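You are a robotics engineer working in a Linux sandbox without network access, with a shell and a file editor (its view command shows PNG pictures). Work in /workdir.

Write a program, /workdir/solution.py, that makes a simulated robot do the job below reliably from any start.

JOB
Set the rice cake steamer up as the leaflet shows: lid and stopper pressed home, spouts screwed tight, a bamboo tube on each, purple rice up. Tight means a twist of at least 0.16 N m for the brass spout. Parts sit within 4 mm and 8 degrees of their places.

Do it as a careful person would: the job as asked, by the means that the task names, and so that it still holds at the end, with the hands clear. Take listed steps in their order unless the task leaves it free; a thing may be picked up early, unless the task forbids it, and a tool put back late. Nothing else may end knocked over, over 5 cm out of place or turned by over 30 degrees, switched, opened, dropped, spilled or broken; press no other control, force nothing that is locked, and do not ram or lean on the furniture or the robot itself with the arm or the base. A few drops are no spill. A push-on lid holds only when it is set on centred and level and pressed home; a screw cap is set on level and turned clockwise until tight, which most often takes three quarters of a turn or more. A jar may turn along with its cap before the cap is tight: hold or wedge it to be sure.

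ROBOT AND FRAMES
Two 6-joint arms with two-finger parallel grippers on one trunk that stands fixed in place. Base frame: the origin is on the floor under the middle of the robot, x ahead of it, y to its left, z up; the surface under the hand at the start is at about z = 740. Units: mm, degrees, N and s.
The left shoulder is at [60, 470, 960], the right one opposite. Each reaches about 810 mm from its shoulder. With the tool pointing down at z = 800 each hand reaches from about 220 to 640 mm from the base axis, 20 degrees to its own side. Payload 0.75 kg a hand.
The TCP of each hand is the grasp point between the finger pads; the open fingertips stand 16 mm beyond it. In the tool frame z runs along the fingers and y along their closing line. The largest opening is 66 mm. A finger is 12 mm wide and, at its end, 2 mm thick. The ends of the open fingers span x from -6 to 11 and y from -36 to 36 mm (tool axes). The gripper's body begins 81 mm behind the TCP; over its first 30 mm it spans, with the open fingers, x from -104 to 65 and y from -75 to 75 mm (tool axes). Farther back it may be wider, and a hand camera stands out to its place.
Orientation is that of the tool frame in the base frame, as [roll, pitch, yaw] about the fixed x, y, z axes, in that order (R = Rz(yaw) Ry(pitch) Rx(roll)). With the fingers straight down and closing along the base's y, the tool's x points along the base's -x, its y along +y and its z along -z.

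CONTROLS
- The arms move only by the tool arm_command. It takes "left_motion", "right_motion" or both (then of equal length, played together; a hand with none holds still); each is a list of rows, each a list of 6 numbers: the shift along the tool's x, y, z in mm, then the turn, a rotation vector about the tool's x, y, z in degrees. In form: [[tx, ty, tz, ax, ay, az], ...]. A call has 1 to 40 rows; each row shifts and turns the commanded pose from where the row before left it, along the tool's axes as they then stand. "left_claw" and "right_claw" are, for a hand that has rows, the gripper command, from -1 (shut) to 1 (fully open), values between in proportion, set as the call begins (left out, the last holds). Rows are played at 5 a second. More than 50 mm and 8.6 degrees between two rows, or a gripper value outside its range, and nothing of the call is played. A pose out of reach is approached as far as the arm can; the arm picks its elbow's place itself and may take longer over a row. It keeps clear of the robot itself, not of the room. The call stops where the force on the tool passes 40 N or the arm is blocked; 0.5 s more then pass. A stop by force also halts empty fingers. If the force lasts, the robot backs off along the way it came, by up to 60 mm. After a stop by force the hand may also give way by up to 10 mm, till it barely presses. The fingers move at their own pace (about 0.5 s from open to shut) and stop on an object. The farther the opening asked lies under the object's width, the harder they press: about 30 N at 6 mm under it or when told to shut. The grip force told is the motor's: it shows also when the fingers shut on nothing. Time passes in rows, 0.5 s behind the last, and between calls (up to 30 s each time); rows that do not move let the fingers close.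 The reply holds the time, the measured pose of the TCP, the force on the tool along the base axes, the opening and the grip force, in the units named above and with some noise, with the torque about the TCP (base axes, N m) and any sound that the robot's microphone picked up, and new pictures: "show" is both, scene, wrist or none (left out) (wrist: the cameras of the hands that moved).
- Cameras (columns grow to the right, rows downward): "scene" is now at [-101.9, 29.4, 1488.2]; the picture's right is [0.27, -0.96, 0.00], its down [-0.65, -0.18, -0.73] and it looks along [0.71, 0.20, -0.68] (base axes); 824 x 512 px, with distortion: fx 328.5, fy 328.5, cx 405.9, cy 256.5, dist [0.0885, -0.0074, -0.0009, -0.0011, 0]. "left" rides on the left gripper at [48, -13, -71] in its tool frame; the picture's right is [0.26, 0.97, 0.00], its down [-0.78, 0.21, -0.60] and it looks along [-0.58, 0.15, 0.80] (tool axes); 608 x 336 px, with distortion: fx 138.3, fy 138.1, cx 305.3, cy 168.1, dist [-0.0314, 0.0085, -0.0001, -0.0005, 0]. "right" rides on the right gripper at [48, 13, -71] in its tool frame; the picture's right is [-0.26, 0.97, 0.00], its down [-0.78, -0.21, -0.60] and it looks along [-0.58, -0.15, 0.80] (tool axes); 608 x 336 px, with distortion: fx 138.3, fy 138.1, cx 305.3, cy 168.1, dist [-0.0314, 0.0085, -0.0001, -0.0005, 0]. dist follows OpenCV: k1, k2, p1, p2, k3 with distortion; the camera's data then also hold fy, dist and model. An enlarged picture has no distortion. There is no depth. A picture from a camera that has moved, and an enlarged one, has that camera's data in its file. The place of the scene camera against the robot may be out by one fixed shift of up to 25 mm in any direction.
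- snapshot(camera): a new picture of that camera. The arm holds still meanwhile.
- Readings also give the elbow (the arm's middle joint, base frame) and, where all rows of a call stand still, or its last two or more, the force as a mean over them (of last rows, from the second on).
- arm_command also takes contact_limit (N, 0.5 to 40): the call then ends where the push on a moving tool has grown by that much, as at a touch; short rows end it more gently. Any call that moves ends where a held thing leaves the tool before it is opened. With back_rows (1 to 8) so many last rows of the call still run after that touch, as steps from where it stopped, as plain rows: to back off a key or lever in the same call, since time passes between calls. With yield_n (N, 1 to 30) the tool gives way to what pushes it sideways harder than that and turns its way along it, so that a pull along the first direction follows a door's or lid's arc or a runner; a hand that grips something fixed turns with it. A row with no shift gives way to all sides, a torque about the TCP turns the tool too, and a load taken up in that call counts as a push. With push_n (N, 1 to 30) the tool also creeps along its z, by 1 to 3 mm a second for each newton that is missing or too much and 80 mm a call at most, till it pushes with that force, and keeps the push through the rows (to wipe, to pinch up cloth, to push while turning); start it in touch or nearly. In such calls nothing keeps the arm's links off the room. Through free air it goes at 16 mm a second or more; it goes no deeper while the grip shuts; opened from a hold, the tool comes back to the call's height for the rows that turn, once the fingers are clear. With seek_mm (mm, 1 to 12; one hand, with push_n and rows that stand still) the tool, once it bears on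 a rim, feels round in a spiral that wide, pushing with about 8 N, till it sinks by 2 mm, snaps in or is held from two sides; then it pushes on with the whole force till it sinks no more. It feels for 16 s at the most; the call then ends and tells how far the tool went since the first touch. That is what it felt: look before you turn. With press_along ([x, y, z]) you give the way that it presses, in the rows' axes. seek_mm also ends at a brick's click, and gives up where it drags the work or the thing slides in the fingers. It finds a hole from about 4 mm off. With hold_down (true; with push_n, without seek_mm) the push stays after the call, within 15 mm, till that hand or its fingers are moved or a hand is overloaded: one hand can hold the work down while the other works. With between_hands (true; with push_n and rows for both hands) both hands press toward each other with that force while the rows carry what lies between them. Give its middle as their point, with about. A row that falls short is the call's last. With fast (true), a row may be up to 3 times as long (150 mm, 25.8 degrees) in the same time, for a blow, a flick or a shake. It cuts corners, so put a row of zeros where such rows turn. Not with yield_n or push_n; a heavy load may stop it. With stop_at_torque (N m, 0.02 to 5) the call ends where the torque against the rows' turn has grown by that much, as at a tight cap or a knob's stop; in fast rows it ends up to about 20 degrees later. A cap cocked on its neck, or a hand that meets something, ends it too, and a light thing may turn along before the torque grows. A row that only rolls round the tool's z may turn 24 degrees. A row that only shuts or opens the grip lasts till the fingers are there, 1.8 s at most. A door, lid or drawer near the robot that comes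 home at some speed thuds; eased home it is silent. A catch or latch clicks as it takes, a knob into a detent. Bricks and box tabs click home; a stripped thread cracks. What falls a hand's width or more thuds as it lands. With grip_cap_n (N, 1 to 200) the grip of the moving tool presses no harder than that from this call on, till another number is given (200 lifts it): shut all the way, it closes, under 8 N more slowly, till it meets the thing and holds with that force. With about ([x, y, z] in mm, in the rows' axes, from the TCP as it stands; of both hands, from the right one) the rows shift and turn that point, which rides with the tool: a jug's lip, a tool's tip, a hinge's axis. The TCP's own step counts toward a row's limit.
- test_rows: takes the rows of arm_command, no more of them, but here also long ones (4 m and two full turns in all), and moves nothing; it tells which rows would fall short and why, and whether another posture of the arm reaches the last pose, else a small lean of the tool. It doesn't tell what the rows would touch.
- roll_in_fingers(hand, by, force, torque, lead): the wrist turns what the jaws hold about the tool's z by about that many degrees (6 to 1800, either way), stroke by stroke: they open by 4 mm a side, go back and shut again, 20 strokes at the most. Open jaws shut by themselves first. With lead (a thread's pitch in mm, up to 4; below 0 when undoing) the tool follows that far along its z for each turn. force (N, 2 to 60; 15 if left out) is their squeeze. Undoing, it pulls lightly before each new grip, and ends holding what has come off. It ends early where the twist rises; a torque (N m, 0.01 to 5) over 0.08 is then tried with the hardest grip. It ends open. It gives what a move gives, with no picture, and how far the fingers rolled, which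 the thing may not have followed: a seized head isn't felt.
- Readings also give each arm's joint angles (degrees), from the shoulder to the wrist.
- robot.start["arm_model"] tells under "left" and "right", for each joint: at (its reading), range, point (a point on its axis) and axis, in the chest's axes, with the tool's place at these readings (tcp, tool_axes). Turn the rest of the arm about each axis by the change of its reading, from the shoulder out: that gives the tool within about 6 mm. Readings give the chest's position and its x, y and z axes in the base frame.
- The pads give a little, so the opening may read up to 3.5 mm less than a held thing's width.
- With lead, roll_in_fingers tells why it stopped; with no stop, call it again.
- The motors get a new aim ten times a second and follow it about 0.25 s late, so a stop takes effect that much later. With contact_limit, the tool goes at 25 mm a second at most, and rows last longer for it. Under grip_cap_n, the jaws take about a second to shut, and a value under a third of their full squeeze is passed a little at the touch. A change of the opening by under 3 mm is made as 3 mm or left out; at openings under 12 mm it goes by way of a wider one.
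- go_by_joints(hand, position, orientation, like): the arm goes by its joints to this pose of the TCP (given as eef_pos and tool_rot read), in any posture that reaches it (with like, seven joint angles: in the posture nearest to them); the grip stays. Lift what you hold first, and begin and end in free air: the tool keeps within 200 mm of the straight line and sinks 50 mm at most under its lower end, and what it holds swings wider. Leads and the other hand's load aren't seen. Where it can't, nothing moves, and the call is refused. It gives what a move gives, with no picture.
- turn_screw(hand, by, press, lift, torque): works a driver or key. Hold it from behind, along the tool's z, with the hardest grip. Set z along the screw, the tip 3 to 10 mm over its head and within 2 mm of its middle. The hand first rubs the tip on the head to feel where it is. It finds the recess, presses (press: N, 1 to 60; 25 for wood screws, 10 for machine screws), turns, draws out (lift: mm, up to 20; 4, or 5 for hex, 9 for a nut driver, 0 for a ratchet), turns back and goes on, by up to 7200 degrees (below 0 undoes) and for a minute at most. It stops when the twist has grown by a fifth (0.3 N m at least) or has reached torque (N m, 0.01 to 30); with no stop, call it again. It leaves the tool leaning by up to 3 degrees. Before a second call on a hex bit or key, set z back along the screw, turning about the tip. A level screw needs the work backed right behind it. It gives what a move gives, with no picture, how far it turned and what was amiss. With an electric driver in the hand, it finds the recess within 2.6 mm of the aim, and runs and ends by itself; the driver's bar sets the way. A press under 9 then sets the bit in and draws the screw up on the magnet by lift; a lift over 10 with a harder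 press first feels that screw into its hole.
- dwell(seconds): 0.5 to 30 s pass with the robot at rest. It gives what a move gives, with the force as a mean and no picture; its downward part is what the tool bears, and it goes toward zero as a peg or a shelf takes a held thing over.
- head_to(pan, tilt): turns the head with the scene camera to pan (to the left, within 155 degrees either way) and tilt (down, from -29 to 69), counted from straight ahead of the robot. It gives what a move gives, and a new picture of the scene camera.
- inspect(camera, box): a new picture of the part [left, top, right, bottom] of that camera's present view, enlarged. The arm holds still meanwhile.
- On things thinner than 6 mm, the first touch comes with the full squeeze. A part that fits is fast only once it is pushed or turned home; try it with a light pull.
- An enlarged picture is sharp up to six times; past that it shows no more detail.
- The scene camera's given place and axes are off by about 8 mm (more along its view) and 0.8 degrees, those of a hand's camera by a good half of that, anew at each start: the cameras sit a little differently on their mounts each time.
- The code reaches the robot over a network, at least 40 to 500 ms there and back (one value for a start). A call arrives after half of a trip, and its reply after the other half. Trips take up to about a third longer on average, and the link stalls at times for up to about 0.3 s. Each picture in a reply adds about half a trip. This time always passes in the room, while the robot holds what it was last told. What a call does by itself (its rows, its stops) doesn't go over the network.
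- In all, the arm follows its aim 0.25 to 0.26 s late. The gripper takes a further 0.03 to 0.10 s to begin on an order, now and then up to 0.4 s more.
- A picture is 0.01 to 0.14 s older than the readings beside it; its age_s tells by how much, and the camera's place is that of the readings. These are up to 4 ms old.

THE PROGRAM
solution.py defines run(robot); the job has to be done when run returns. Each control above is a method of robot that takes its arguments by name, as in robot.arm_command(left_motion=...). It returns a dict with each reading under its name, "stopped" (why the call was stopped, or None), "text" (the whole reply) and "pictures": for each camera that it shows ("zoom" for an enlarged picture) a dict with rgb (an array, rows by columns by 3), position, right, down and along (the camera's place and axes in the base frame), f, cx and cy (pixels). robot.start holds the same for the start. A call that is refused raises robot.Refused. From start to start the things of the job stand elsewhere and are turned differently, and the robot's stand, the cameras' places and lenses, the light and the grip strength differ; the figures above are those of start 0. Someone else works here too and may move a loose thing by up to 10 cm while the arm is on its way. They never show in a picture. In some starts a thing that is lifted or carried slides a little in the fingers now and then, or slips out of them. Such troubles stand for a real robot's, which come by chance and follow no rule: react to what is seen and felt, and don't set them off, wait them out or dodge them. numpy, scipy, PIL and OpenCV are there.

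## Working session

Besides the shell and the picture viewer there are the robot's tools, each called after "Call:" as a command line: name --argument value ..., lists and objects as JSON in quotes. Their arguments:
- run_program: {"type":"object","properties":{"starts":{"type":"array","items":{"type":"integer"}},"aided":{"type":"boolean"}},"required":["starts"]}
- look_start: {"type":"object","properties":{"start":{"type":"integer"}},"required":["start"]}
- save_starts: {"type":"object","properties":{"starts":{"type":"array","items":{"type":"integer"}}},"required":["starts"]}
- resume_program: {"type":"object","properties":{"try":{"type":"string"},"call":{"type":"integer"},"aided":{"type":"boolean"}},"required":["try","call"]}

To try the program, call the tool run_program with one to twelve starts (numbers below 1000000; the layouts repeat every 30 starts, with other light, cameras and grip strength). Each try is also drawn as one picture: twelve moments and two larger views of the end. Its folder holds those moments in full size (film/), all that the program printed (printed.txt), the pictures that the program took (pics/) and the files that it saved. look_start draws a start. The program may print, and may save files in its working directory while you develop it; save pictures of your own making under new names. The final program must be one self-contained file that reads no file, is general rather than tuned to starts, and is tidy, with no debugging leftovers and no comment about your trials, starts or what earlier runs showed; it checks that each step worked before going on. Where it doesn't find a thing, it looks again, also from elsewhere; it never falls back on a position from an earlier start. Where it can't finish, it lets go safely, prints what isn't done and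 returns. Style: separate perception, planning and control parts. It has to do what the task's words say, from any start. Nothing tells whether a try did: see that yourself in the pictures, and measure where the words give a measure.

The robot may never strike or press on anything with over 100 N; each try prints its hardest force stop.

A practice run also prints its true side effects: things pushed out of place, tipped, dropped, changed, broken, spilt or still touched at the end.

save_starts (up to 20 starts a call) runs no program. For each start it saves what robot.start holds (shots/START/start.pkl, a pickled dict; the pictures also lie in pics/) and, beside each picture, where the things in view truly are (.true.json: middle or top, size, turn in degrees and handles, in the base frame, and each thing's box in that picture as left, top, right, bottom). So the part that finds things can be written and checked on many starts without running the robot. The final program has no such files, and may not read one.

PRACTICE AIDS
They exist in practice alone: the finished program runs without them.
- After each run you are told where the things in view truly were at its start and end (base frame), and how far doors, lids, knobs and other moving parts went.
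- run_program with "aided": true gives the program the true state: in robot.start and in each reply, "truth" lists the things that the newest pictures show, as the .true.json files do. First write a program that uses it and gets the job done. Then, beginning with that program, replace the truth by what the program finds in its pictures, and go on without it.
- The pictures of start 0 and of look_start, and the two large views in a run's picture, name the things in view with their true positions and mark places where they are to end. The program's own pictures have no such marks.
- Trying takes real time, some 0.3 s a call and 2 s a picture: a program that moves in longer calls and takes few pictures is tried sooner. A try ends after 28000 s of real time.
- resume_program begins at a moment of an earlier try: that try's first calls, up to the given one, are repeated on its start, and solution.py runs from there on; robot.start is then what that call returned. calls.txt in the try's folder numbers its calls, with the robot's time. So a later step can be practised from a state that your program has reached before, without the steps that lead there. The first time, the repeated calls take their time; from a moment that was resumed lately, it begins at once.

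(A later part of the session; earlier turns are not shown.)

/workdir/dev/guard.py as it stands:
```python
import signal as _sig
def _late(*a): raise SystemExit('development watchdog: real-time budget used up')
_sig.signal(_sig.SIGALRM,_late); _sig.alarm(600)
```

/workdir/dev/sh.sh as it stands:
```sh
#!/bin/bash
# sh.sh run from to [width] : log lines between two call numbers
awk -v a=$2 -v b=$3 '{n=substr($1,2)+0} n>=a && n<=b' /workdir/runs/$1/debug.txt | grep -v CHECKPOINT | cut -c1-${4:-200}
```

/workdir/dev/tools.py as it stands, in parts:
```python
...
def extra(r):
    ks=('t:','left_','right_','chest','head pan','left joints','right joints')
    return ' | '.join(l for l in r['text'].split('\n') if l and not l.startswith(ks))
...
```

```bash
cd /workdir; sed -i "s/    ks=('t:','left_','right_','chest','head pan','left joints','right joints')/    ks=('t:','left_','right_','chest','head pan','left joints','right joints','stops so far')/" dev/tools.py; for d in runs/023_*; do echo $d; grep -A1 'snap' $d/debug.txt | grep press | cut -c1-150; done; dev/sh.sh 023_start34 90 100 170 | grep -v -e match -e 'stops so'
```

```text
runs/023_start32
[57 158s]  press [ -0.  -0. -24.] l [488.5  66.5 869. ] err [-0.1  0.4 -0.5] [-0.3 -0.2  0.2] F [ 13.4 -11.5  28.5] T [-0.1   0.21 -0.06] gap 26.9 26.
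[503 1240s]  press [ -0.  -0. -12.] l [420.1 105.2 897. ] err [-0.5  0.6 -1.2] [-0.1 -0.1 -0.1] F [ 5.5 -4.4 17.2] T [ 0.1   0.12 -0.05] gap 26.4 27.0
runs/023_start34
[95 211s]  press [ -0.  -0. -24.] l [422.1  -3.3 867.9] err [-0.1 -0.1 -1. ] [-0.3 -0.2  0.1] F [ 11.9 -14.9  28.1] T [0.08 0.14 0.1 ] gap 26.9 33.1
runs/023_start37
[56 153s]  press [ -0.  -0. -24.] l [399.7  60.  868. ] err [ 0.  -0.2 -1.8] [-0.1 -0.3 -0.3] F [ 4.2 -5.9 18.8] T [-0.14 -0.57 -0.13] gap 26.8 33.1
[411 1045s]  press [ -0.  -0. -18.] l [400.3  67.2 896.8] err [-0.2  0.3 -1.2] [-0.1  0.1  0.1] F [ 3.  -4.1 24.1] T [ 0.12  0.04 -0.03] gap 26.3 32.7
runs/023_start41
[51 135s]  press [ -0.  -0. -24.] l [368.   52.6 865.9] err [ 0.4 -0.1 -1.9] [-0.3 -0.2 -0.1] F [ 6.8 -7.1 28.4] T [ 0.23  0.57 -0.06] gap 26.9 32.8
[420 967s]  press [ -0.  -0. -12.] l [367.6  59.  897.9] err [-0.3  0.7 -1.4] [-0.1  0.   0. ] F [ 3.6 -4.8 19.7] T [0.05 0.04 0.05] gap 26.2 33.4
runs/023_start42
[60 172s]  press [ -0.  -0. -30.] l [473.7  51.2 866.9] err [-0.1  0.5 -2. ] [-0.  -0.  -0.1] F [ 10.6 -12.2  35. ] T [-0.08  0.2  -0.04] gap 27.6 33.
runs/023_start44
[57 147s]  press [ -0.  -0. -18.] l [513.6 -20.7 870.2] err [-0.5  0.3 -1.3] [-0.  -0.5 -0.1] F [ 11.  -12.7  21.4] T [-0.12 -0.06 -0.05] gap 27.0 32.
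[455 1004s]  press [ -0.  -0. -18.] l [424.6 125.3 895.1] err [-0.4  0.1 -1.9] [-0.1 -0.1  0.3] F [ 7.7 -7.4 23.4] T [-0.08 -0.1   0.07] gap 26.4 32.9
runs/023_start45
[69 173s]  press [ -0.  -0. -24.] l [416.  -20.3 868.9] err [-0.7  1.  -2.5] [ 0.1  0.1 -0.3] F [  8.2 -13.1  25.6] T [0.   0.11 0.01] gap 26.8 33.7
[553 1204s]  press [ -0.  -0. -12.] l [369.8  59.3 896.8] err [-0.1  0.2 -2.1] [-0.1 -0.1  0. ] F [ 4.  -5.7 19.4] T [0.09 0.05 0.01] gap 26.4 33.1
runs/023_start48
[57 161s]  press [ -0.  -0. -24.] l [500.1  37.8 857.7] err [-5.8  5.6 -6.2] [1.  1.8 0.6] F [-2.8  3.3  6.6] T [ 0.06 -0.07  0.05] gap 0.0 19.3
[91 203s] BROUGHT [ 0.  -0.7 11. ] lean 0.5 q [-54.  44.  58.   4.  63. -13.]
[92 206s]  follow l [422.5  -3.7 870.3] err [ 0.5 -0.3 -0.3] [-0.1 -0.  -0.1] F [ 1.1 -2.  -1.3] T [-0.18 -0.06 -0.01] gap 26.9 33.3
[92 206s] LOWERED to 3.0 [ 0.5 -0.4  2.7] F [ 1.1 -2.  -1.3]
[92 206s] INSERTED [ 0.5 -0.4  2.7]
[93 208s]  press [ -0.  -0. -12.] l [422.3  -3.4 869.5] err [-0.2  0.3 -0.8] [-0.2  0.   0.1] F [ 5.7 -6.6 16.2] T [-0.11  0.08  0.06] gap 26.9 33.0
[94 210s]  press [ -0.  -0. -18.] l [422.2  -3.3 869. ] err [-0.2  0.2 -0.5] [-0.2 -0.1  0.1] F [ 6.  -7.2 22.3] T [-0.1   0.03  0.02] gap 26.9 33.2
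[95 211s]  press [ -0.  -0. -24.] l [422.1  -3.3 867.9] err [-0.1 -0.1 -1. ] [-0.3 -0.2  0.1] F [ 11.9 -14.9  28.1] T [0.08 0.14 0.1 ] gap 26.9 33.1
[97 214s] SEAT lid [-0.3  0.8  0.9] lean 0.5
[97 214s]    vs lid true [422.0, -6.0, 867.0] y38 t0 err [-0.8  4.1 -9.8] lean 0.5 y159 | boiler true [422.0, -6.0, 793.0] y39 t0 err [-1.   3.1 -0.1] lean 0.3 y38
[98 217s]  follow l [413.    4.3 919.4] err [ 0.3 -1.3  2.5] [-0.2 -0.2 -0.4] F [ 2.1 -3.   0.4] T [0.1  0.04 0.03] gap 41.7 0.0
[99 217s]    vs lid true [422.0, -6.0, 857.0] y35 t0 err [-0.6  3.3 -0.2] lean 0.3 y156
[99 217s] STEP real 424 blu[426,305,746]l1 gre[458,-302,750]l0 boi[421,-3,793]l0 lid[421,-3,857]l0F lea[609,92,871]l0 tub[521,-232,820]l0 tub[553,-336,819]l0 tub[287,-360
[99 217s] TAKE left lid [421.41  -2.72 856.79] cost 4.0 pitch 15 roll 0 h 22.75 aux True
[100 220s]  follow l [414.1   8.5 916.8] err [-0.6  1.3  0.3] [0.1 0.1 0. ] F [-2.7  2.5 -1.7] T [-0.07 -0.07  0.01] gap 41.7 0.1
```

```bash
cd /workdir; for d in runs/023_*; do echo $d; grep -e ROLL -e 'SEAT spout' $d/debug.txt | awk '/ROLL/{printf "%s%s(z%s) ", $4, ($7=="True"?"!":""), $11} /SEAT/{print " => " $5,$6,$7,$8}' | sed 's/\]//g'; done; grep -h SQUEEZE runs/023_start4[148]/debug.txt | grep spout | head -40 | awk '{printf "%s %s %s %s | ", $5,$6,$7,$8}'
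```

```text
runs/023_start32
159.7(z873.5) 159.3(z871.4) 159.6(z869.5) -54.7!(z869.5) -160.5!(z867.6)  => [ 0.8 -0.3 0.5
159.5(z873.3) 159.4(z872.9) 159.7(z871.6) -36.0!(z870.7) -134.2!(z867.)  => [ 0. -0.1 0.5
159.2(z872.6) 159.8(z870.1) 159.7(z868.7) -36.9!(z870.5) -147.0!(z868.9)  => [-0.7 0.5 0.5 lean
runs/023_start34
159.6(z872.8) 159.4(z870.4) 159.5(z869.6) -54.8!(z871.) -152.2!(z870.1)  => [ 0.8 -0.1 0.5
159.5(z873.9) 159.7(z871.) 159.9(z869.2) -52.1!(z869.7) -151.7!(z869.6)  => [-0.1 -0. -0. 
159.9(z874.5) 159.6(z872.1) 159.3(z871.6) -52.6!(z871.7) -153.8!(z871.8)  => [-0.1 0.4 0.2 lean
runs/023_start37
159.7(z874.3) 159.7(z873.2) 159.4(z871.8) -44.1!(z872.1) -152.5!(z869.6)  => [ 0.9 -0.3 0.8
159.7(z875.1) 159.4(z873.3) 159.6(z871.9) -56.5!(z871.8) -152.2!(z871.2)  => [ 0.2 -0.3 0.5
159.7(z875.3) 159.9(z871.8) 159.6(z870.4) -54.1!(z871.) -149.6!(z872.)  => [-0.2 0.4 0.5 lean
runs/023_start41
159.6(z876.) 159.2(z873.9) 159.6(z872.1) -45.1!(z871.3) -155.2!(z867.3)  => [0.7 0.3 0.3 lean
159.2(z874.9) 159.2(z873.4) 159.4(z871.9) -51.6!(z872.) -151.5!(z871.3)  => [-0.2 -0.4 -0. 
159.8(z873.1) 160.0(z871.) 160.2(z870.5) -41.4!(z872.6) -152.7!(z870.6)  => [-0.8 0.7 0.3 lean
runs/023_start42
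159.5(z873.7) 159.9(z872.7) 160.0(z870.8) -57.5!(z871.9) -162.2!(z866.3)  => [0.9 0.1 1.1 lean
runs/023_start44
159.3(z872.1) 159.1(z870.8) 159.7(z869.7) -65.2!(z871.8) -142.5!(z869.5)  => [-0.2 0.2 -0.5 lean
160.0(z872.7) 159.9(z871.3) 160.0(z868.6) -44.8!(z870.6) -150.4!(z866.8)  => [0. 0.2 0.3 lean
159.9(z873.8) 159.6(z871.6) 159.5(z870.6) -50.9!(z872.6) -148.4!(z872.1)  => [-0.2 0.7 0.2 lean
runs/023_start45
158.9(z874.2) 159.5(z872.1) 159.1(z869.1) -40.1!(z869.6) -154.1!(z868.)  => [ 0.8 0.4 -0.3
159.6(z874.3) 159.4(z871.9) 160.0(z869.9) -34.3!(z869.1) -148.9!(z867.4)  => [ 0. 0.4 -0.7
159.6(z873.1) 159.8(z871.) 160.0(z869.9) -33.6!(z870.) -154.1!(z867.6)  => [-0.8 0. -0.7 lean
runs/023_start48
[2.7 1. 6.7]  | [ 2.8 0.2 11.1] | [ 2.5 -0.1 12.7] | [ 2.6 -0.3 12.2] | [ 2.5 -0.1 11.9] | [ 3.6 -0.1 10.6] | [4.3 0. 7. ] | [ 4. -0.8 10.1] | [ 3.1 0.1 11.3] | [ 2.4 0. 11.8] | [ 2.5 0.2 12.2] | [ 3.7 -0.5 12.1] | [ 3.1 -0.7 11.9] | [ 2.7 -0.5 11.6] | [1.9 0.2 9.2]  | [ 2.5 0.4 10. | [ 3.1 -0.6 10.3] | [ 2.7 1. 11.9] | [ 3.4 -0.1 11.2] | [ 3.5 0.4 10.5] | [ 3.3 -0.3 10.7] | [ 3. -0.2 12.7] | [ 2.5 -0.5 10.7] | [ 2.6 -0.2 6.7] | [ 3. 0.9 10.9] | [ 3.3 -0. 10.6] | [ 2.9 -0.6 11.3] | [ 2.9 0.6 11.8] | [ 3.4 -0.2 12.7] | [ 2.5 0. 12.3] | [ 3.1 -0.5 10.4] | [ 2.8 0.3 11. | [ 3.5 -0.1 11.3] | [ 3.1 0.2 11.2] | [ 2.4 0. 10.8] | [ 3.2 -0.3 11.4] | [3.2 0.5 8.3]  | [ 2.4 -0.1 9.8] | [ 3.5 0.3 10.4] | [ 2.9 -0.7 12. | 
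```

```bash
cd /workdir; ls; wc -l src/* dev/*.py dev/*.sh; cat dev/build.sh; cat dev/sh.sh
```

```text
__pycache__
dev
pics
runs
shots
solution.py
src
start0
viz
   111 src/10_geometry.py
   325 src/20_models.py
   203 src/30_belief.py
   187 src/32_edges.py
   160 src/36_world.py
   188 src/38_survey.py
   310 src/40_planning.py
   168 src/50_control.py
   286 src/55_skills.py
   208 src/60_job.py
    34 dev/a1.py
    33 dev/a2.py
    18 dev/a3.py
    10 dev/a4.py
    70 dev/a5.py
    19 dev/a6.py
    18 dev/a7.py
    14 dev/a8.py
    16 dev/a9.py
    15 dev/base.py
    26 dev/c1.py
    34 dev/d1.py
    75 dev/dv.py
    16 dev/e1.py
    49 dev/e2.py
    36 dev/e3.py
    23 dev/e4.py
    36 dev/full.py
     3 dev/guard.py
    51 dev/kin.py
    17 dev/lg.py
    15 dev/mont.py
    41 dev/off.py
    34 dev/p1.py
    38 dev/p2.py
    65 dev/rig.py
    21 dev/shapes.py
    25 dev/t1.py
    10 dev/t2.py
    27 dev/t3.py
     7 dev/t4.py
    37 dev/t6.py
    12 dev/t7.py
    82 dev/tools.py
   123 dev/vis.py
    25 dev/x1.py
     5 dev/build.sh
     2 dev/mk.sh
     3 dev/sh.sh
  3331 total
#!/bin/bash
# build.sh [dev files...]: with arguments, a development build with watchdog and logging
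cd /workdir
if [ $# -eq 0 ]; then cat src/*.py > solution.py; else cat dev/guard.py src/*.py dev/tools.py $(for f in "$@"; do echo dev/$f; done) > solution.py; fi
python3 -m py_compile solution.py && echo built
#!/bin/bash
# sh.sh run from to [width] : log lines between two call numbers
awk -v a=$2 -v b=$3 '{n=substr($1,2)+0} n>=a && n<=b' /workdir/runs/$1/debug.txt | grep -v CHECKPOINT | cut -c1-${4:-200}
```

```bash
cd /workdir; cat src/10_geometry* src/20_models* src/30_belief*
```

```text
"""Sets up the rice cake steamer: lid, three spouts, stopper, three bamboo tubes.

The file has six parts: geometry, the models of the robot and of the things,
perception, planning, control, and the job itself. Units are mm, degrees, N and s;
a pose is a 4 x 4 matrix, and most helpers also take whole arrays of them.
"""
import itertools

import cv2
import numpy as np
from scipy.linalg import block_diag
from scipy.spatial import ConvexHull
from scipy.spatial.transform import Rotation


class Setback(Exception):
    """A step did not work; the caller may look again and repeat it."""


# ======================================================================== geometry

UP = np.array([0.0, 0.0, 1.0])


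def turn(axis, degrees):
    a = np.radians(np.asarray(degrees, float))
    T = np.zeros(a.shape + (4, 4)) + np.eye(4)
    i, j = (axis + 1) % 3, (axis + 2) % 3
    T[..., i, i] = T[..., j, j] = np.cos(a)
    T[..., j, i], T[..., i, j] = np.sin(a), -np.sin(a)
    return T


def rx(degrees):
    return turn(0, degrees)


def ry(degrees):
    return turn(1, degrees)


def rz(degrees):
    return turn(2, degrees)


def shift(x=0.0, y=0.0, z=0.0):
    p = np.stack(np.broadcast_arrays(x, y, z), -1)
    T = np.zeros(p.shape[:-1] + (4, 4)) + np.eye(4)
    T[..., :3, 3] = p
    return T


def inv(T):
    return np.linalg.inv(T)


def apply(T, points):
    return np.asarray(points, float) @ np.swapaxes(T[..., :3, :3], -1, -2) + T[..., None, :3, 3]


def norm(v):
    return np.linalg.norm(v, axis=-1)


def unit(v):
    return v / (norm(v)[..., None] + 1e-12)


def wrap(degrees, period=360.0):
    return (degrees + period / 2) % period - period / 2


def bearing(v):
    return np.degrees(np.arctan2(v[..., 1], v[..., 0]))


def lean(T):
    """Angle between a pose's z axis and the vertical."""
    return np.degrees(np.arccos(np.clip(T[..., 2, 2], -1, 1)))


def from_step(step):
    """Pose of a shift followed by a rotation vector."""
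    T = shift(*step[:3])
    T[:3, :3] = Rotation.from_rotvec(np.array(step[3:], float), degrees=True).as_matrix()
    return T


def to_step(T):
    return np.r_[T[:3, 3], Rotation.from_matrix(T[:3, :3]).as_rotvec(degrees=True)]


def cross_matrix(v):
    return np.cross(np.eye(3), v)


def adjoint(T):
    """Rewrites a small step along a pose's own axes as a step of the parent frame."""
    R = T[:3, :3]
    return np.block([[R, np.radians(cross_matrix(T[:3, 3]) @ R)], [np.zeros((3, 3)), R]])


def between(A, B, count):
    """Poses on the straight way from A (left out) to B."""
    step = to_step(inv(A) @ B)
    return np.array([A @ from_step(step * (i + 1) / count) for i in range(count)])


def combinations(*values):
    return [grid.ravel() for grid in np.meshgrid(*values, indexing="ij")]


# ===================================================================== robot model

SIDES = {"left": 1.0, "right": -1.0}
UPPER_ARM, FOREARM, HAND = np.array([60.0, 0.0, 300.0]), 300.0, 199.8
JOINT_AXES = (2, 1, 1, 2, 1, 2)
# Working ranges. The elbow and the wrist stay bent, away from their singular postures.
JOINT_RANGE = np.array([[-120, 120], [-70, 68], [26, 155], [-170, 170], [14, 122], [-173, 173]], float)
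FULL_GAP = 66.0


def shoulder(side):
    return np.array([60.0, 470.0 * SIDES[side], 960.0])


def joint_frames(side, q):
    """The frames of the six joints, and last that of the tool."""
    q = np.asarray(q, float)
    links = [shift(*shoulder(side)), shift(), shift(*UPPER_ARM), shift(z=FOREARM), shift(), shift()]
    frames, T = [], np.eye(4)
    for j, link in enumerate(links):
        T = T @ link @ turn(JOINT_AXES[j], q[..., j])
        frames.append(T)
    return frames + [T @ shift(z=HAND)]


def tool_pose(side, q):
    return joint_frames(side, q)[-1]


def solve_joints(side, T):
    """Joint angles for a tool pose; out of reach, the elbow comes out straight."""
    wrist = T[..., :3, 3] - HAND * T[..., :3, 2] - shoulder(side)
    upper, knee = norm(UPPER_ARM), np.arctan2(UPPER_ARM[0], UPPER_ARM[2])
    bend = np.arccos(np.clip((norm(wrist) ** 2 - upper ** 2 - FOREARM ** 2) / (2 * upper * FOREARM), -1, 1))
    q0 = bearing(wrist)
    q1 = np.degrees(np.arctan2(norm(wrist[..., :2]), wrist[..., 2]) - knee
                    - np.arctan2(FOREARM * np.sin(bend), upper + FOREARM * np.cos(bend)))
    q2 = np.degrees(bend + knee)
    M = ry(-q1 - q2) @ rz(-q0) @ T
    return np.stack([q0, q1, q2, bearing(M[..., :3, 2]), lean(M), bearing(M[..., 2, :3] * [-1, 1, 1])], -1)


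def joint_room(q):
    """Degrees left to the nearest end of a joint's working range."""
    return np.minimum(q - JOINT_RANGE[:, 0], JOINT_RANGE[:, 1] - q).min(-1)


def joint_torques(frames, point, force):
    """What each joint has to give (N m) for a force (N) at a point."""
    return np.array([np.cross(point - T[:3, 3], force) @ T[:3, axis] / 1000
                     for T, axis in zip(frames, JOINT_AXES)])


def gravity_torques(side, q):
    frames = joint_frames(side, q)
    links = [(1, 0.7 * UPPER_ARM, 0.8), (2, [0, 0, 165], 0.75), (5, [-10, 0, 75], 0.8)]
    return sum(joint_torques(frames, apply(frames[j], [centre])[0], -9.81 * mass * UP) * (np.arange(6) <= j)
               for j, centre, mass in links)


def finger_corners(gap, sign):
    """Corners of one finger in the tool frame."""
    sections = [(16, -2.5, 9, 2.5), (-45, -13, 26, 22), (-81, -18, 32, 30)]
    return np.array([[x, sign * (gap / 2 + y), z]
                     for z, x0, x1, thick in sections for x in (x0, x1) for y in (0, thick)])


def finger_edges(gap):
    """The fingers' edges that stand out in the hand's own camera."""
    edges = []
    for sign in (1, -1):
        y = gap / 2
        back, front, outer = [-1.6, y + 0.12, 16], [8.3, y + 0.12, 16], [8.3, y + 2.02, 16]
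        edges += [np.array(edge) * [1, sign, 1] for edge in
                  ([back, [-23.4, y + 6.3, -45]], [back, front], [outer, [16.63, y + 19.58, -24.6]])]
    return np.array(edges)


def palm_balls(side):
    """Balls (x, y, z, radius) in the tool frame that cover the gripper's body and cameras."""
    rail = [[x, y, -95, 18] for x in (-16, 16) for y in (-60, -36, -12, 12, 36, 60)]
    motor = [[0, 0, z, 38] for z in (-130, -165, -200)]
    spare_camera = [[-80, 0, -103, 29], [-78, 0, -125, 27], [-50, 0, -128, 16]]
    camera = [[55, -14 * SIDES[side], -78, 14], [40, -11 * SIDES[side], -92, 9]]
    return np.array(rail + motor + spare_camera + camera, float)


def finger_balls(gap):
    rows = [(14, (-3, 2.5, 8), 2), (7, (-2.5, 3, 9), 3.2), (-2, (-2, 10), 4.6), (-13, (-2, 11), 6.5),
            (-27, (-1, 13), 9), (-45, (-1, 16), 12), (-66, (-2, 18), 15)]
    return np.array([[x, sign * (gap / 2 + r), z, r] for z, xs, r in rows for x in xs for sign in (1, -1)])


def limb_balls(frames):
    """Centres of balls along the upper arm and the forearm, and their radii."""
    upper = apply(frames[1], [[0, 0, z] for z in (0, 75, 150, 225, 290)])
    lower = apply(frames[2], [[0, 0, z] for z in (0, 50, 100, 150, 200, 250)])
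    return np.concatenate([upper, lower], -2), np.array([55, 40, 40, 40, 45, 50, 40, 32, 32, 42, 46.0])


# ==================================================================== thing models

TABLE = 740.0


class Lathe:
    """A solid of revolution: its profile (radius, height) and the circles that show as edges."""

    def __init__(self, profile, rings=(), at=(0, 0)):
        self.at, self.rings = np.array([*at, 0.0]), rings
        profile = np.array(profile, float)
        self.bands = [(*a, *b) for a, b in zip(profile[:-1], profile[1:]) if b[1] > a[1]]

    def outline(self, eye, step):
        """Points on the edges seen from the eye, and the edges' directions there."""
        eye, pieces = eye - self.at, [np.zeros((0, 6))]
        for r, z in self.rings:
            a = np.linspace(0, 2 * np.pi, int(np.clip(2 * np.pi * r / step, 12, 160)), endpoint=False)
            pieces.append(np.c_[r * np.cos(a), r * np.sin(a), z + 0 * a, -np.sin(a), np.cos(a), 0 * a])
        for r0, z0, r1, z1 in self.bands:
            count = int(min(np.hypot(r1 - r0, z1 - z0) / step, 40))
            cosine = (r0 + (r1 - r0) * (eye[2] - z0) / (z1 - z0)) / (norm(eye[:2]) + 1e-9)
            if count == 0 or abs(cosine) > 0.98:
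                continue
            for a in bearing(eye) + np.degrees(np.arccos(cosine)) * np.array([1, -1]):
                pieces.append(line_points(*apply(rz(a), [[r0, 0, z0], [r1, 0, z1]]), count))
        return np.vstack(pieces) + [*self.at, 0, 0, 0]

    def hides(self, points, eye, grow):
        p, d = points - self.at, eye - points
        d[:, 2] += 1e-6 * (np.abs(d[:, 2]) < 1e-7)
        hidden = np.zeros(len(p), bool)
        for r0, z0, r1, z1 in self.bands:
            ta, tb = (z0 - p[:, 2]) / d[:, 2], (z1 - p[:, 2]) / d[:, 2]
            first, last = np.maximum(np.minimum(ta, tb), 0.7 / norm(d)), np.minimum(np.maximum(ta, tb), 1)
            slope = (r1 - r0) / (z1 - z0)
            r, dr = r0 + grow + slope * (p[:, 2] - z0), slope * d[:, 2]
            a = (d[:, :2] ** 2).sum(1) - dr ** 2
            b = (p[:, :2] * d[:, :2]).sum(1) - r * dr
            c = (p[:, :2] ** 2).sum(1) - r ** 2
            nearest = np.clip(-b / np.where(np.abs(a) < 1e-9, 1e-9, a), first, last)
            hidden |= (first < last) & (np.min([t * (a * t + 2 * b) + c for t in (first, last, nearest)], 0) < 0)
        return hidden

    def distance(self, points):
        radius, z = norm(points[..., :2] - self.at[:2]), points[..., 2]
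        return np.min([box_distance(radius - max(r0, r1), np.maximum(z0 - z, z - z1))
                       for r0, z0, r1, z1 in self.bands], 0)

    def balls(self):
        out = []
        for r0, z0, r1, z1 in self.bands:
            r = max(r0, r1)
            size = min(r, max((z1 - z0) / 2, 3), 20)
            around = apply(rz(np.linspace(0, 360, int(2 + 6 * (r - size) / max(size, 7)))[1:]), [[r - size, 0, 0]])
            heights = np.linspace(min(z0 + size, z1), max(z1 - size, z0), 1 + int((z1 - z0) / size / 1.2))
            out += [[*(p[0] + self.at + z * UP), size] for p in around for z in heights]
        return out


class Rod:
    """A round bar between two points; with no radius, a bare edge."""

    def __init__(self, a, b, radius=0.0):
        self.a, self.b, self.radius = np.array(a, float), np.array(b, float), radius

    def outline(self, eye, step):
        count = int(np.clip(norm(self.b - self.a) / step, 3, 30))
        aside = self.radius * unit(np.cross(self.b - self.a, eye - self.a))
        return np.vstack([line_points(self.a + s * aside, self.b + s * aside, count)
                          for s in ((1, -1) if self.radius else (0,))])

    def hides(self, points, eye, grow):
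        return np.zeros(len(points), bool)

    def distance(self, points):
        d = self.b - self.a
        along = np.clip((points - self.a) @ d / (d @ d), 0, 1)
        return norm(points - self.a - along[..., None] * d) - self.radius

    def balls(self):
        return [[*p, self.radius] for p in np.linspace(self.a, self.b, 4)]


class Block:
    """A box along the axes of its thing."""

    def __init__(self, low, high):
        self.low, self.high = np.array(low, float), np.array(high, float)

    def outline(self, eye, step):
        return np.zeros((0, 6))

    def hides(self, points, eye, grow):
        return np.zeros(len(points), bool)

    def distance(self, points):
        return box_distance(*np.moveaxis(np.maximum(self.low - points, points - self.high), -1, 0))


class TrayWall(Block):
    """One wall of a tray; its edge against the table is the top or, seen from outside, the foot."""

    def __init__(self, outward, reach, half_length):
        self.frame, self.reach, self.half_length = rz(outward), reach, half_length
        corners = apply(self.frame, [[reach - 6, -half_length, 0], [reach, half_length, 14]])
        super().__init__(corners.min(0), corners.max(0))

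    def outline(self, eye, step):
        z = 2 if eye @ self.frame[:3, 0] > self.reach + 20 else 14
        ends = apply(self.frame, [[self.reach, s * (self.half_length - 20), z] for s in (1, -1)])
        return line_points(*ends, int(np.clip(self.half_length / step, 6, 40)))


class Board:
    """A board that leans back along x on a stand; the middle of its lower edge is the origin."""

    def __init__(self, width, length, tilt, depth):
        self.frame, self.half_width, self.length, self.depth = ry(tilt), width / 2, length, depth

    def outline(self, eye, step):
        w, h = self.half_width, self.length
        ends = apply(self.frame, [[0, -w, 0], [0, w, 0], [0, w, h], [0, -w, h], [0, -w, 0]])
        return np.vstack([line_points(a, b, 25) for a, b in zip(ends, ends[1:])])

    def hides(self, points, eye, grow):
        return apply(inv(self.frame), points)[:, 0] > 5 + np.maximum(np.abs(points[:, 1]) - self.half_width, 0) * 9

    def distance(self, points):
        local = apply(inv(self.frame), points)
        return box_distance(np.maximum(-local[..., 0], points[..., 0] - self.depth),
                            np.abs(local[..., 1]) - self.half_width, local[..., 2] - self.length)


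def line_points(a, b, count):
    t = (np.arange(count)[:, None] + 0.5) / count
    return np.c_[a + t * (b - a), np.tile(unit(b - a), (count, 1))]


def box_distance(*overshoots):
    over = np.array(overshoots)
    return np.sqrt((np.maximum(over, 0) ** 2).sum(0)) + np.minimum(over.max(0), 0)


class Kind:
    """A kind of thing. Its origin is the middle of its foot when it stands upright.

    paints names its colours, and probes are points that show one of them from any side;
    turns are the headings that look different, lying is the lean of its axis and the
    height of its middle when it lies on its side, and pitch is the step of a search."""

    def __init__(self, name, height, radius, pieces, paints=(), probes=(), turns=(0,), lying=None, pitch=3.0):
        self.name, self.height, self.radius, self.pieces = name, height, radius, pieces
        self.paints, self.probes, self.turns, self.lying, self.pitch = paints, probes, turns, lying, pitch
        self.size = np.hypot(height / 2, radius)

    def resting(self, headings, tilt, level):
        """Poses with the middle at a level over the origin."""
        return shift(z=level) @ rz(headings) @ ry(tilt) @ shift(z=-self.height / 2)

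    def rests(self):
        """The ways in which it may rest on a level floor."""
        if self.lying is None:
            return rz(self.turns)
        return np.vstack([rz(self.turns), self.resting([0], 180, self.height / 2),
                          self.resting(np.arange(0, 360, 15), *self.lying)])

    def distance(self, points):
        return np.min([piece.distance(points) for piece in self.pieces], 0)

    def balls(self):
        return np.array([ball for piece in self.pieces for ball in piece.balls()])


def boiler_handles():
    path = [(76, 25.5, 86), (105, 18.5, 86), (105, -18.5, 86), (76, -25.5, 86)]
    return [Rod(*apply(rz(a), path[i:i + 2]), 4.0) for a in (0, 180) for i in range(3)]


def tray_pieces():
    walls = [TrayWall(90 * i, *sizes) for i, sizes in enumerate([(120, 135), (135, 120)] * 2)]
    return walls + [Block((-120, -135, 0), (120, 135, TRAY_FLOOR))]


def on_axis(*heights):
    return np.outer(heights, UP)


TRAY_FLOOR = 4.0
TRAY_PROBES = np.array(combinations([-105, -50, 50, 105], [-120, -60, 60, 120], [TRAY_FLOOR])).T
LID_TOP, LID_SEAT, STUD_TOP = 12.0, 96.0, 22.4
STUDS = [55.2 * rz(90 + a)[:2, 0] for a in (0, 120, 240)]
PEGS = [(x, 60) for x in (-70, 0, 70)]
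NUT_TOP, CORK_PLUG = 12.0, 12.0

BOILER = Kind("boiler", 105, 78, [
    Lathe([(75, 0), (78.3, 3), (78.3, 105.5)], [(78.3, 105.5), (75.8, 105.5), (76.4, 0), (79.2, 30), (79.2, 63.5)]),
    *boiler_handles()], turns=np.arange(0, 180, 30), pitch=6)
LID = Kind("lid", 40, 81, [
    Lathe([(73, 0), (73, 9.5), (81, 9.5), (81, 12), (13.7, 12), (13.7, 40)],
          [(81, 12), (81, 9.5), (13.7, 12), (13.7, 40), (9, 39.5)]),
    *[Lathe([(6.6, 12), (6.6, 20.5), (5, 22.4)], [(3.8, 22.4), (6.6, 12)], at) for at in STUDS]],
    turns=np.arange(0, 120, 4), pitch=6)
CORK = Kind("stopper", 29, 14, [
    Lathe([(8, 0), (9.2, 12), (13.6, 12), (14, 14), (14, 25), (11, 29)], [(11, 29), (14, 25), (13.6, 12), (8, 0)])],
    ["cork"], on_axis(10, 14, 18, 22, 26), lying=(90, 14))
SPOUT = Kind("spout", 40, 15, [
    Lathe([(15, 0), (15, 12), (10.6, 12), (10.6, 31.5), (7.6, 40)],
          [(15, 0), (15, 12), (10.6, 12), (7.6, 40), (5.6, 40)])],
    ["brass", "gleam"], on_axis(2, 8, 14, 20, 26, 32), lying=(102, 13))
TUBE = Kind("tube", 150, 18.3, [
    Lathe([(16.5, 0), (16.5, 42), (18.3, 43), (18.3, 116.5), (16.5, 117.5), (16.5, 150)],
          [(16.5, 0), (18.3, 42), (16.5, 117.5), (16.5, 150), (12, 150)])],
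    ["sleeve", "bamboo", "rice"], on_axis(*range(3, 150, 16)), lying=(90, 18.3), pitch=4)
BLUE_TRAY = Kind("blue tray", 14, 180, tray_pieces(), ["blue"], TRAY_PROBES, np.arange(-180, 0, 5), pitch=8)
GREEN_TRAY = Kind("green tray", 22, 180, tray_pieces() + [Lathe([(10.5, 4), (10.5, 22)], at=at) for at in PEGS],
                  ["green"], TRAY_PROBES, np.arange(-180, 0, 5), pitch=8)
LEAFLET = Kind("leaflet", 260, 290, [Board(420, 300, 30, 195)], turns=np.arange(-21, 22, 3), pitch=9)
FLAT = (BLUE_TRAY, GREEN_TRAY)

# Colours as the logarithms of red over green and green over blue, and their spreads.
PAINTS = {"cork": (0.62, 0.26, 0.13, 0.11), "sleeve": (0.78, 0.0, 0.2, 0.12), "bamboo": (0.14, 0.52, 0.1, 0.16),
          "rice": (0.39, -0.53, 0.2, 0.2), "brass": (0.18, 1.6, 0.17, 0.45), "gleam": (0.25, 1.0, 0.15, 0.2),
          "blue": (-0.28, -0.4, 0.13, 0.15), "green": (-0.39, 0.3, 0.14, 0.15)}

# ====================================================================== perception
# Every pose (things, cameras, the arms' true postures) is a frame in one tree, and
# one Kalman filter holds the errors of them all. Each picture in which known edges
# are found therefore corrects the things and the robot's calibration alike.

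class Belief:
    def __init__(self):
        self.cov, self.owners = np.zeros((0, 0)), []

    def add(self, owner, sigma):
        first = len(self.cov)
        self.cov = np.pad(self.cov, (0, len(sigma)))
        index = slice(first, len(self.cov))
        self.cov[index, index] = np.diag(np.square(sigma))
        self.owners.append(owner)
        return index

    def fade(self, index, keep, cov):
        """Keeps a share of what is known about some errors and adds new doubt."""
        self.cov[index, :] *= keep
        self.cov[:, index] *= keep
        self.cov[index, index] += cov

    def update(self, G, noise, information, pull):
        """Takes in a measurement of G @ errors + noise, given in information form."""
        spread = G @ self.cov @ G.T + noise
        gain = self.cov @ G.T @ inv(np.eye(len(G)) + information @ spread)
        self.cov -= gain @ information @ G @ self.cov
        self.cov = (self.cov + self.cov.T) / 2
        step = gain @ pull
        for owner in self.owners:
            owner.correct(step[owner.index])


class Frame:
    """A pose relative to a parent frame, with doubt along and about its own axes."""

    def __init__(self, belief, T, sigma, parent=None):
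        self.belief, self.T, self.parent = belief, T, parent
        self.index = belief.add(self, sigma)

    @property
    def pose(self):
        return self.T if self.parent is None else self.parent.pose @ self.T

    def correct(self, step):
        self.T = self.T @ from_step(step)

    def jacobian(self):
        """How each error of the belief moves this frame."""
        J = np.zeros((6, len(self.belief.cov))) if self.parent is None else self.parent.jacobian()
        J[:, self.index] += adjoint(self.pose)
        return J


class Posture:
    """Where the joints truly put the hand: the readings, plus offsets and sag under gravity."""

    def __init__(self, belief, side):
        self.belief, self.side, self.q = belief, side, np.zeros(6)
        self.errors = np.zeros(15)      # place of the shoulder, joint offsets, sag per N m
        self.index = belief.add(self, [4, 4, 4, 1.5, 1.5, 1.5, 3, 3, 4, 0, 0.1, 0.2, 0.8, 0.8, 0.8])

    def deviation(self, q):
        return self.errors[3:9] + self.errors[9:] * gravity_torques(self.side, q)

    @property
    def base(self):
        return shift(*self.errors[:3])

    @property
    def pose(self):
        return self.base @ tool_pose(self.side, self.q + self.deviation(self.q))

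    def correct(self, step):
        self.errors = self.errors + step

    def jacobian(self):
        frames = joint_frames(self.side, self.q + self.deviation(self.q))
        joints = np.array([adjoint(self.base @ T)[:, 3 + axis] for T, axis in zip(frames, JOINT_AXES)]).T
        J = np.zeros((6, len(self.belief.cov)))
        J[:, self.index] = np.c_[np.eye(6, 3), joints, joints * gravity_torques(self.side, self.q)]
        return J


class Hand:
    """What is known of one arm and its gripper."""
    SLACK = np.array([0.6, 0.6, 0.6, 0.15, 0.15, 0.2])      # what no calibration explains

    def __init__(self, belief, side, start):
        self.belief, self.side, self.gap, self.held = belief, side, FULL_GAP, None
        self.posture = Posture(belief, side)
        self.tool = Frame(belief, np.eye(4), self.SLACK, self.posture)
        mount = inv(read_pose(start, side)) @ camera_pose(start["pictures"][side])
        mount[:3, 3] = [48, -12.7 * SIDES[side], -70.8]
        self.camera = Frame(belief, mount, [3.5, 3.5, 4.5, 0.4, 0.4, 0.4], self.tool)
        self.fingers = Thing(belief, None, np.eye(4), np.zeros(6), self.tool)
        self.note(read_pose(start, side), FULL_GAP)

    @property
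    def pose(self):
        return self.tool.pose

    @property
    def joints(self):
        """The true joint angles."""
        return self.posture.q + self.posture.deviation(self.posture.q)

    def note(self, reading, gap):
        q = solve_joints(self.side, reading)
        keep = np.exp(-norm(q - self.posture.q) / 30)
        self.belief.fade(self.tool.index, keep, np.diag((1 - keep ** 2) * self.SLACK ** 2))
        self.tool.T = from_step(keep * to_step(self.tool.T))
        self.posture.q, self.gap = q, gap
        self.fingers.kind = Kind("fingers", 0, 30, [Rod(*edge) for edge in finger_edges(gap)])

    def joints_for(self, T):
        """True joint angles that bring the tool to a pose."""
        return solve_joints(self.side, inv(self.posture.base) @ T @ inv(self.tool.T))

    def pose_at(self, joints):
        return self.posture.base @ tool_pose(self.side, joints) @ self.tool.T

    def balls(self, joints, gap=None, limbs=True):
        """Centres and radii of balls that cover the arm, with the fingers if a gap is given."""
        local = palm_balls(self.side) if gap is None else np.vstack([palm_balls(self.side), finger_balls(gap)])
        frames = [self.posture.base @ T for T in joint_frames(self.side, joints)]
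        centres, radii = apply(frames[-1] @ self.tool.T, local[:, :3]), local[:, 3]
        if not limbs:
            return centres, radii
        limb_centres, limb_radii = limb_balls(frames)
        return np.concatenate([centres, limb_centres], -2), np.r_[radii, limb_radii]

    def hides(self, points, eye, grow=1.0):
        centres, radii = self.balls(self.joints)
        d, c = (eye - points)[:, None], centres - points[:, None]
        along = np.clip((c * d).sum(-1) / (d * d).sum(-1), 0, 1)
        hidden = ((norm(c - along[..., None] * d) < radii + grow) & (norm(centres - eye) > radii + 20)).any(1)
        local, eye = apply(inv(self.pose), points), apply(inv(self.pose), [eye])[0]
        for sign in (1, -1):
            faces = ConvexHull(finger_corners(self.gap, sign)).equations
            outside, rate = local @ faces[:, :3].T + faces[:, 3] - grow, (eye - local) @ faces[:, :3].T
            t = -outside / np.where(np.abs(rate) < 1e-9, 1e-9, rate)
            hidden |= np.where(rate < 0, t, 0).max(1) < np.where(rate < 0, 1, t).min(1)
        return hidden


class Thing(Frame):
    def __init__(self, belief, kind, T, sigma, parent=None):
        super().__init__(belief, T, sigma, parent)
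        self.kind, self.fitted, self.lost = kind, False, False

    @property
    def chain(self):
        """The thing and those that it rides on."""
        return [self] + (self.parent.chain if isinstance(self.parent, Thing) else [])

    @property
    def middle(self):
        return apply(self.pose, [[0, 0, self.kind.height / 2]])[0]

    @property
    def upright(self):
        return lean(self.pose) < 20

    def doubt(self, sigma, axes, keep=1.0):
        """Adds doubt along and about other axes, turning about the origin of those."""
        A = adjoint(inv(self.pose) @ axes)
        self.belief.fade(self.index, keep, A @ np.diag(np.square(sigma)) @ A.T)

    def put(self, T, sigma, axes=None):
        """Forgets the old pose. The new one is doubted along the base axes unless others are given."""
        self.parent, self.T = None, T
        self.doubt(sigma, shift(*self.middle) if axes is None else axes, keep=0.0)

    def attach(self, parent):
        """From now on the thing rides with another frame, or with none."""
        pose, before = self.pose, self.jacobian()
        self.parent, self.T = parent, pose if parent is None else inv(parent.pose) @ pose
        change = np.eye(len(self.belief.cov))
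        change[self.index] += adjoint(inv(pose)) @ (before - self.jacobian())
        self.belief.cov = change @ self.belief.cov @ change.T

    def hides(self, points, eye, grow=1.0):
        local = apply(inv(self.pose), np.vstack([points, eye]))
        return np.any([piece.hides(local[:-1], local[-1], grow) for piece in self.kind.pieces], 0)

    def distance(self, points):
        return self.kind.distance(apply(inv(self.pose), points))


def read_pose(reply, side):
    roll, pitch, yaw = reply[side + "_tool_rot"]
    return shift(*reply[side + "_eef_pos"]) @ rz(yaw) @ ry(pitch) @ rx(roll)


def camera_pose(picture):
    T = shift(*picture["position"])
    U, _, V = np.linalg.svd(np.array([picture[axis] for axis in ("right", "down", "along")], float).T)
    T[:3, :3] = U @ V
    return T
```

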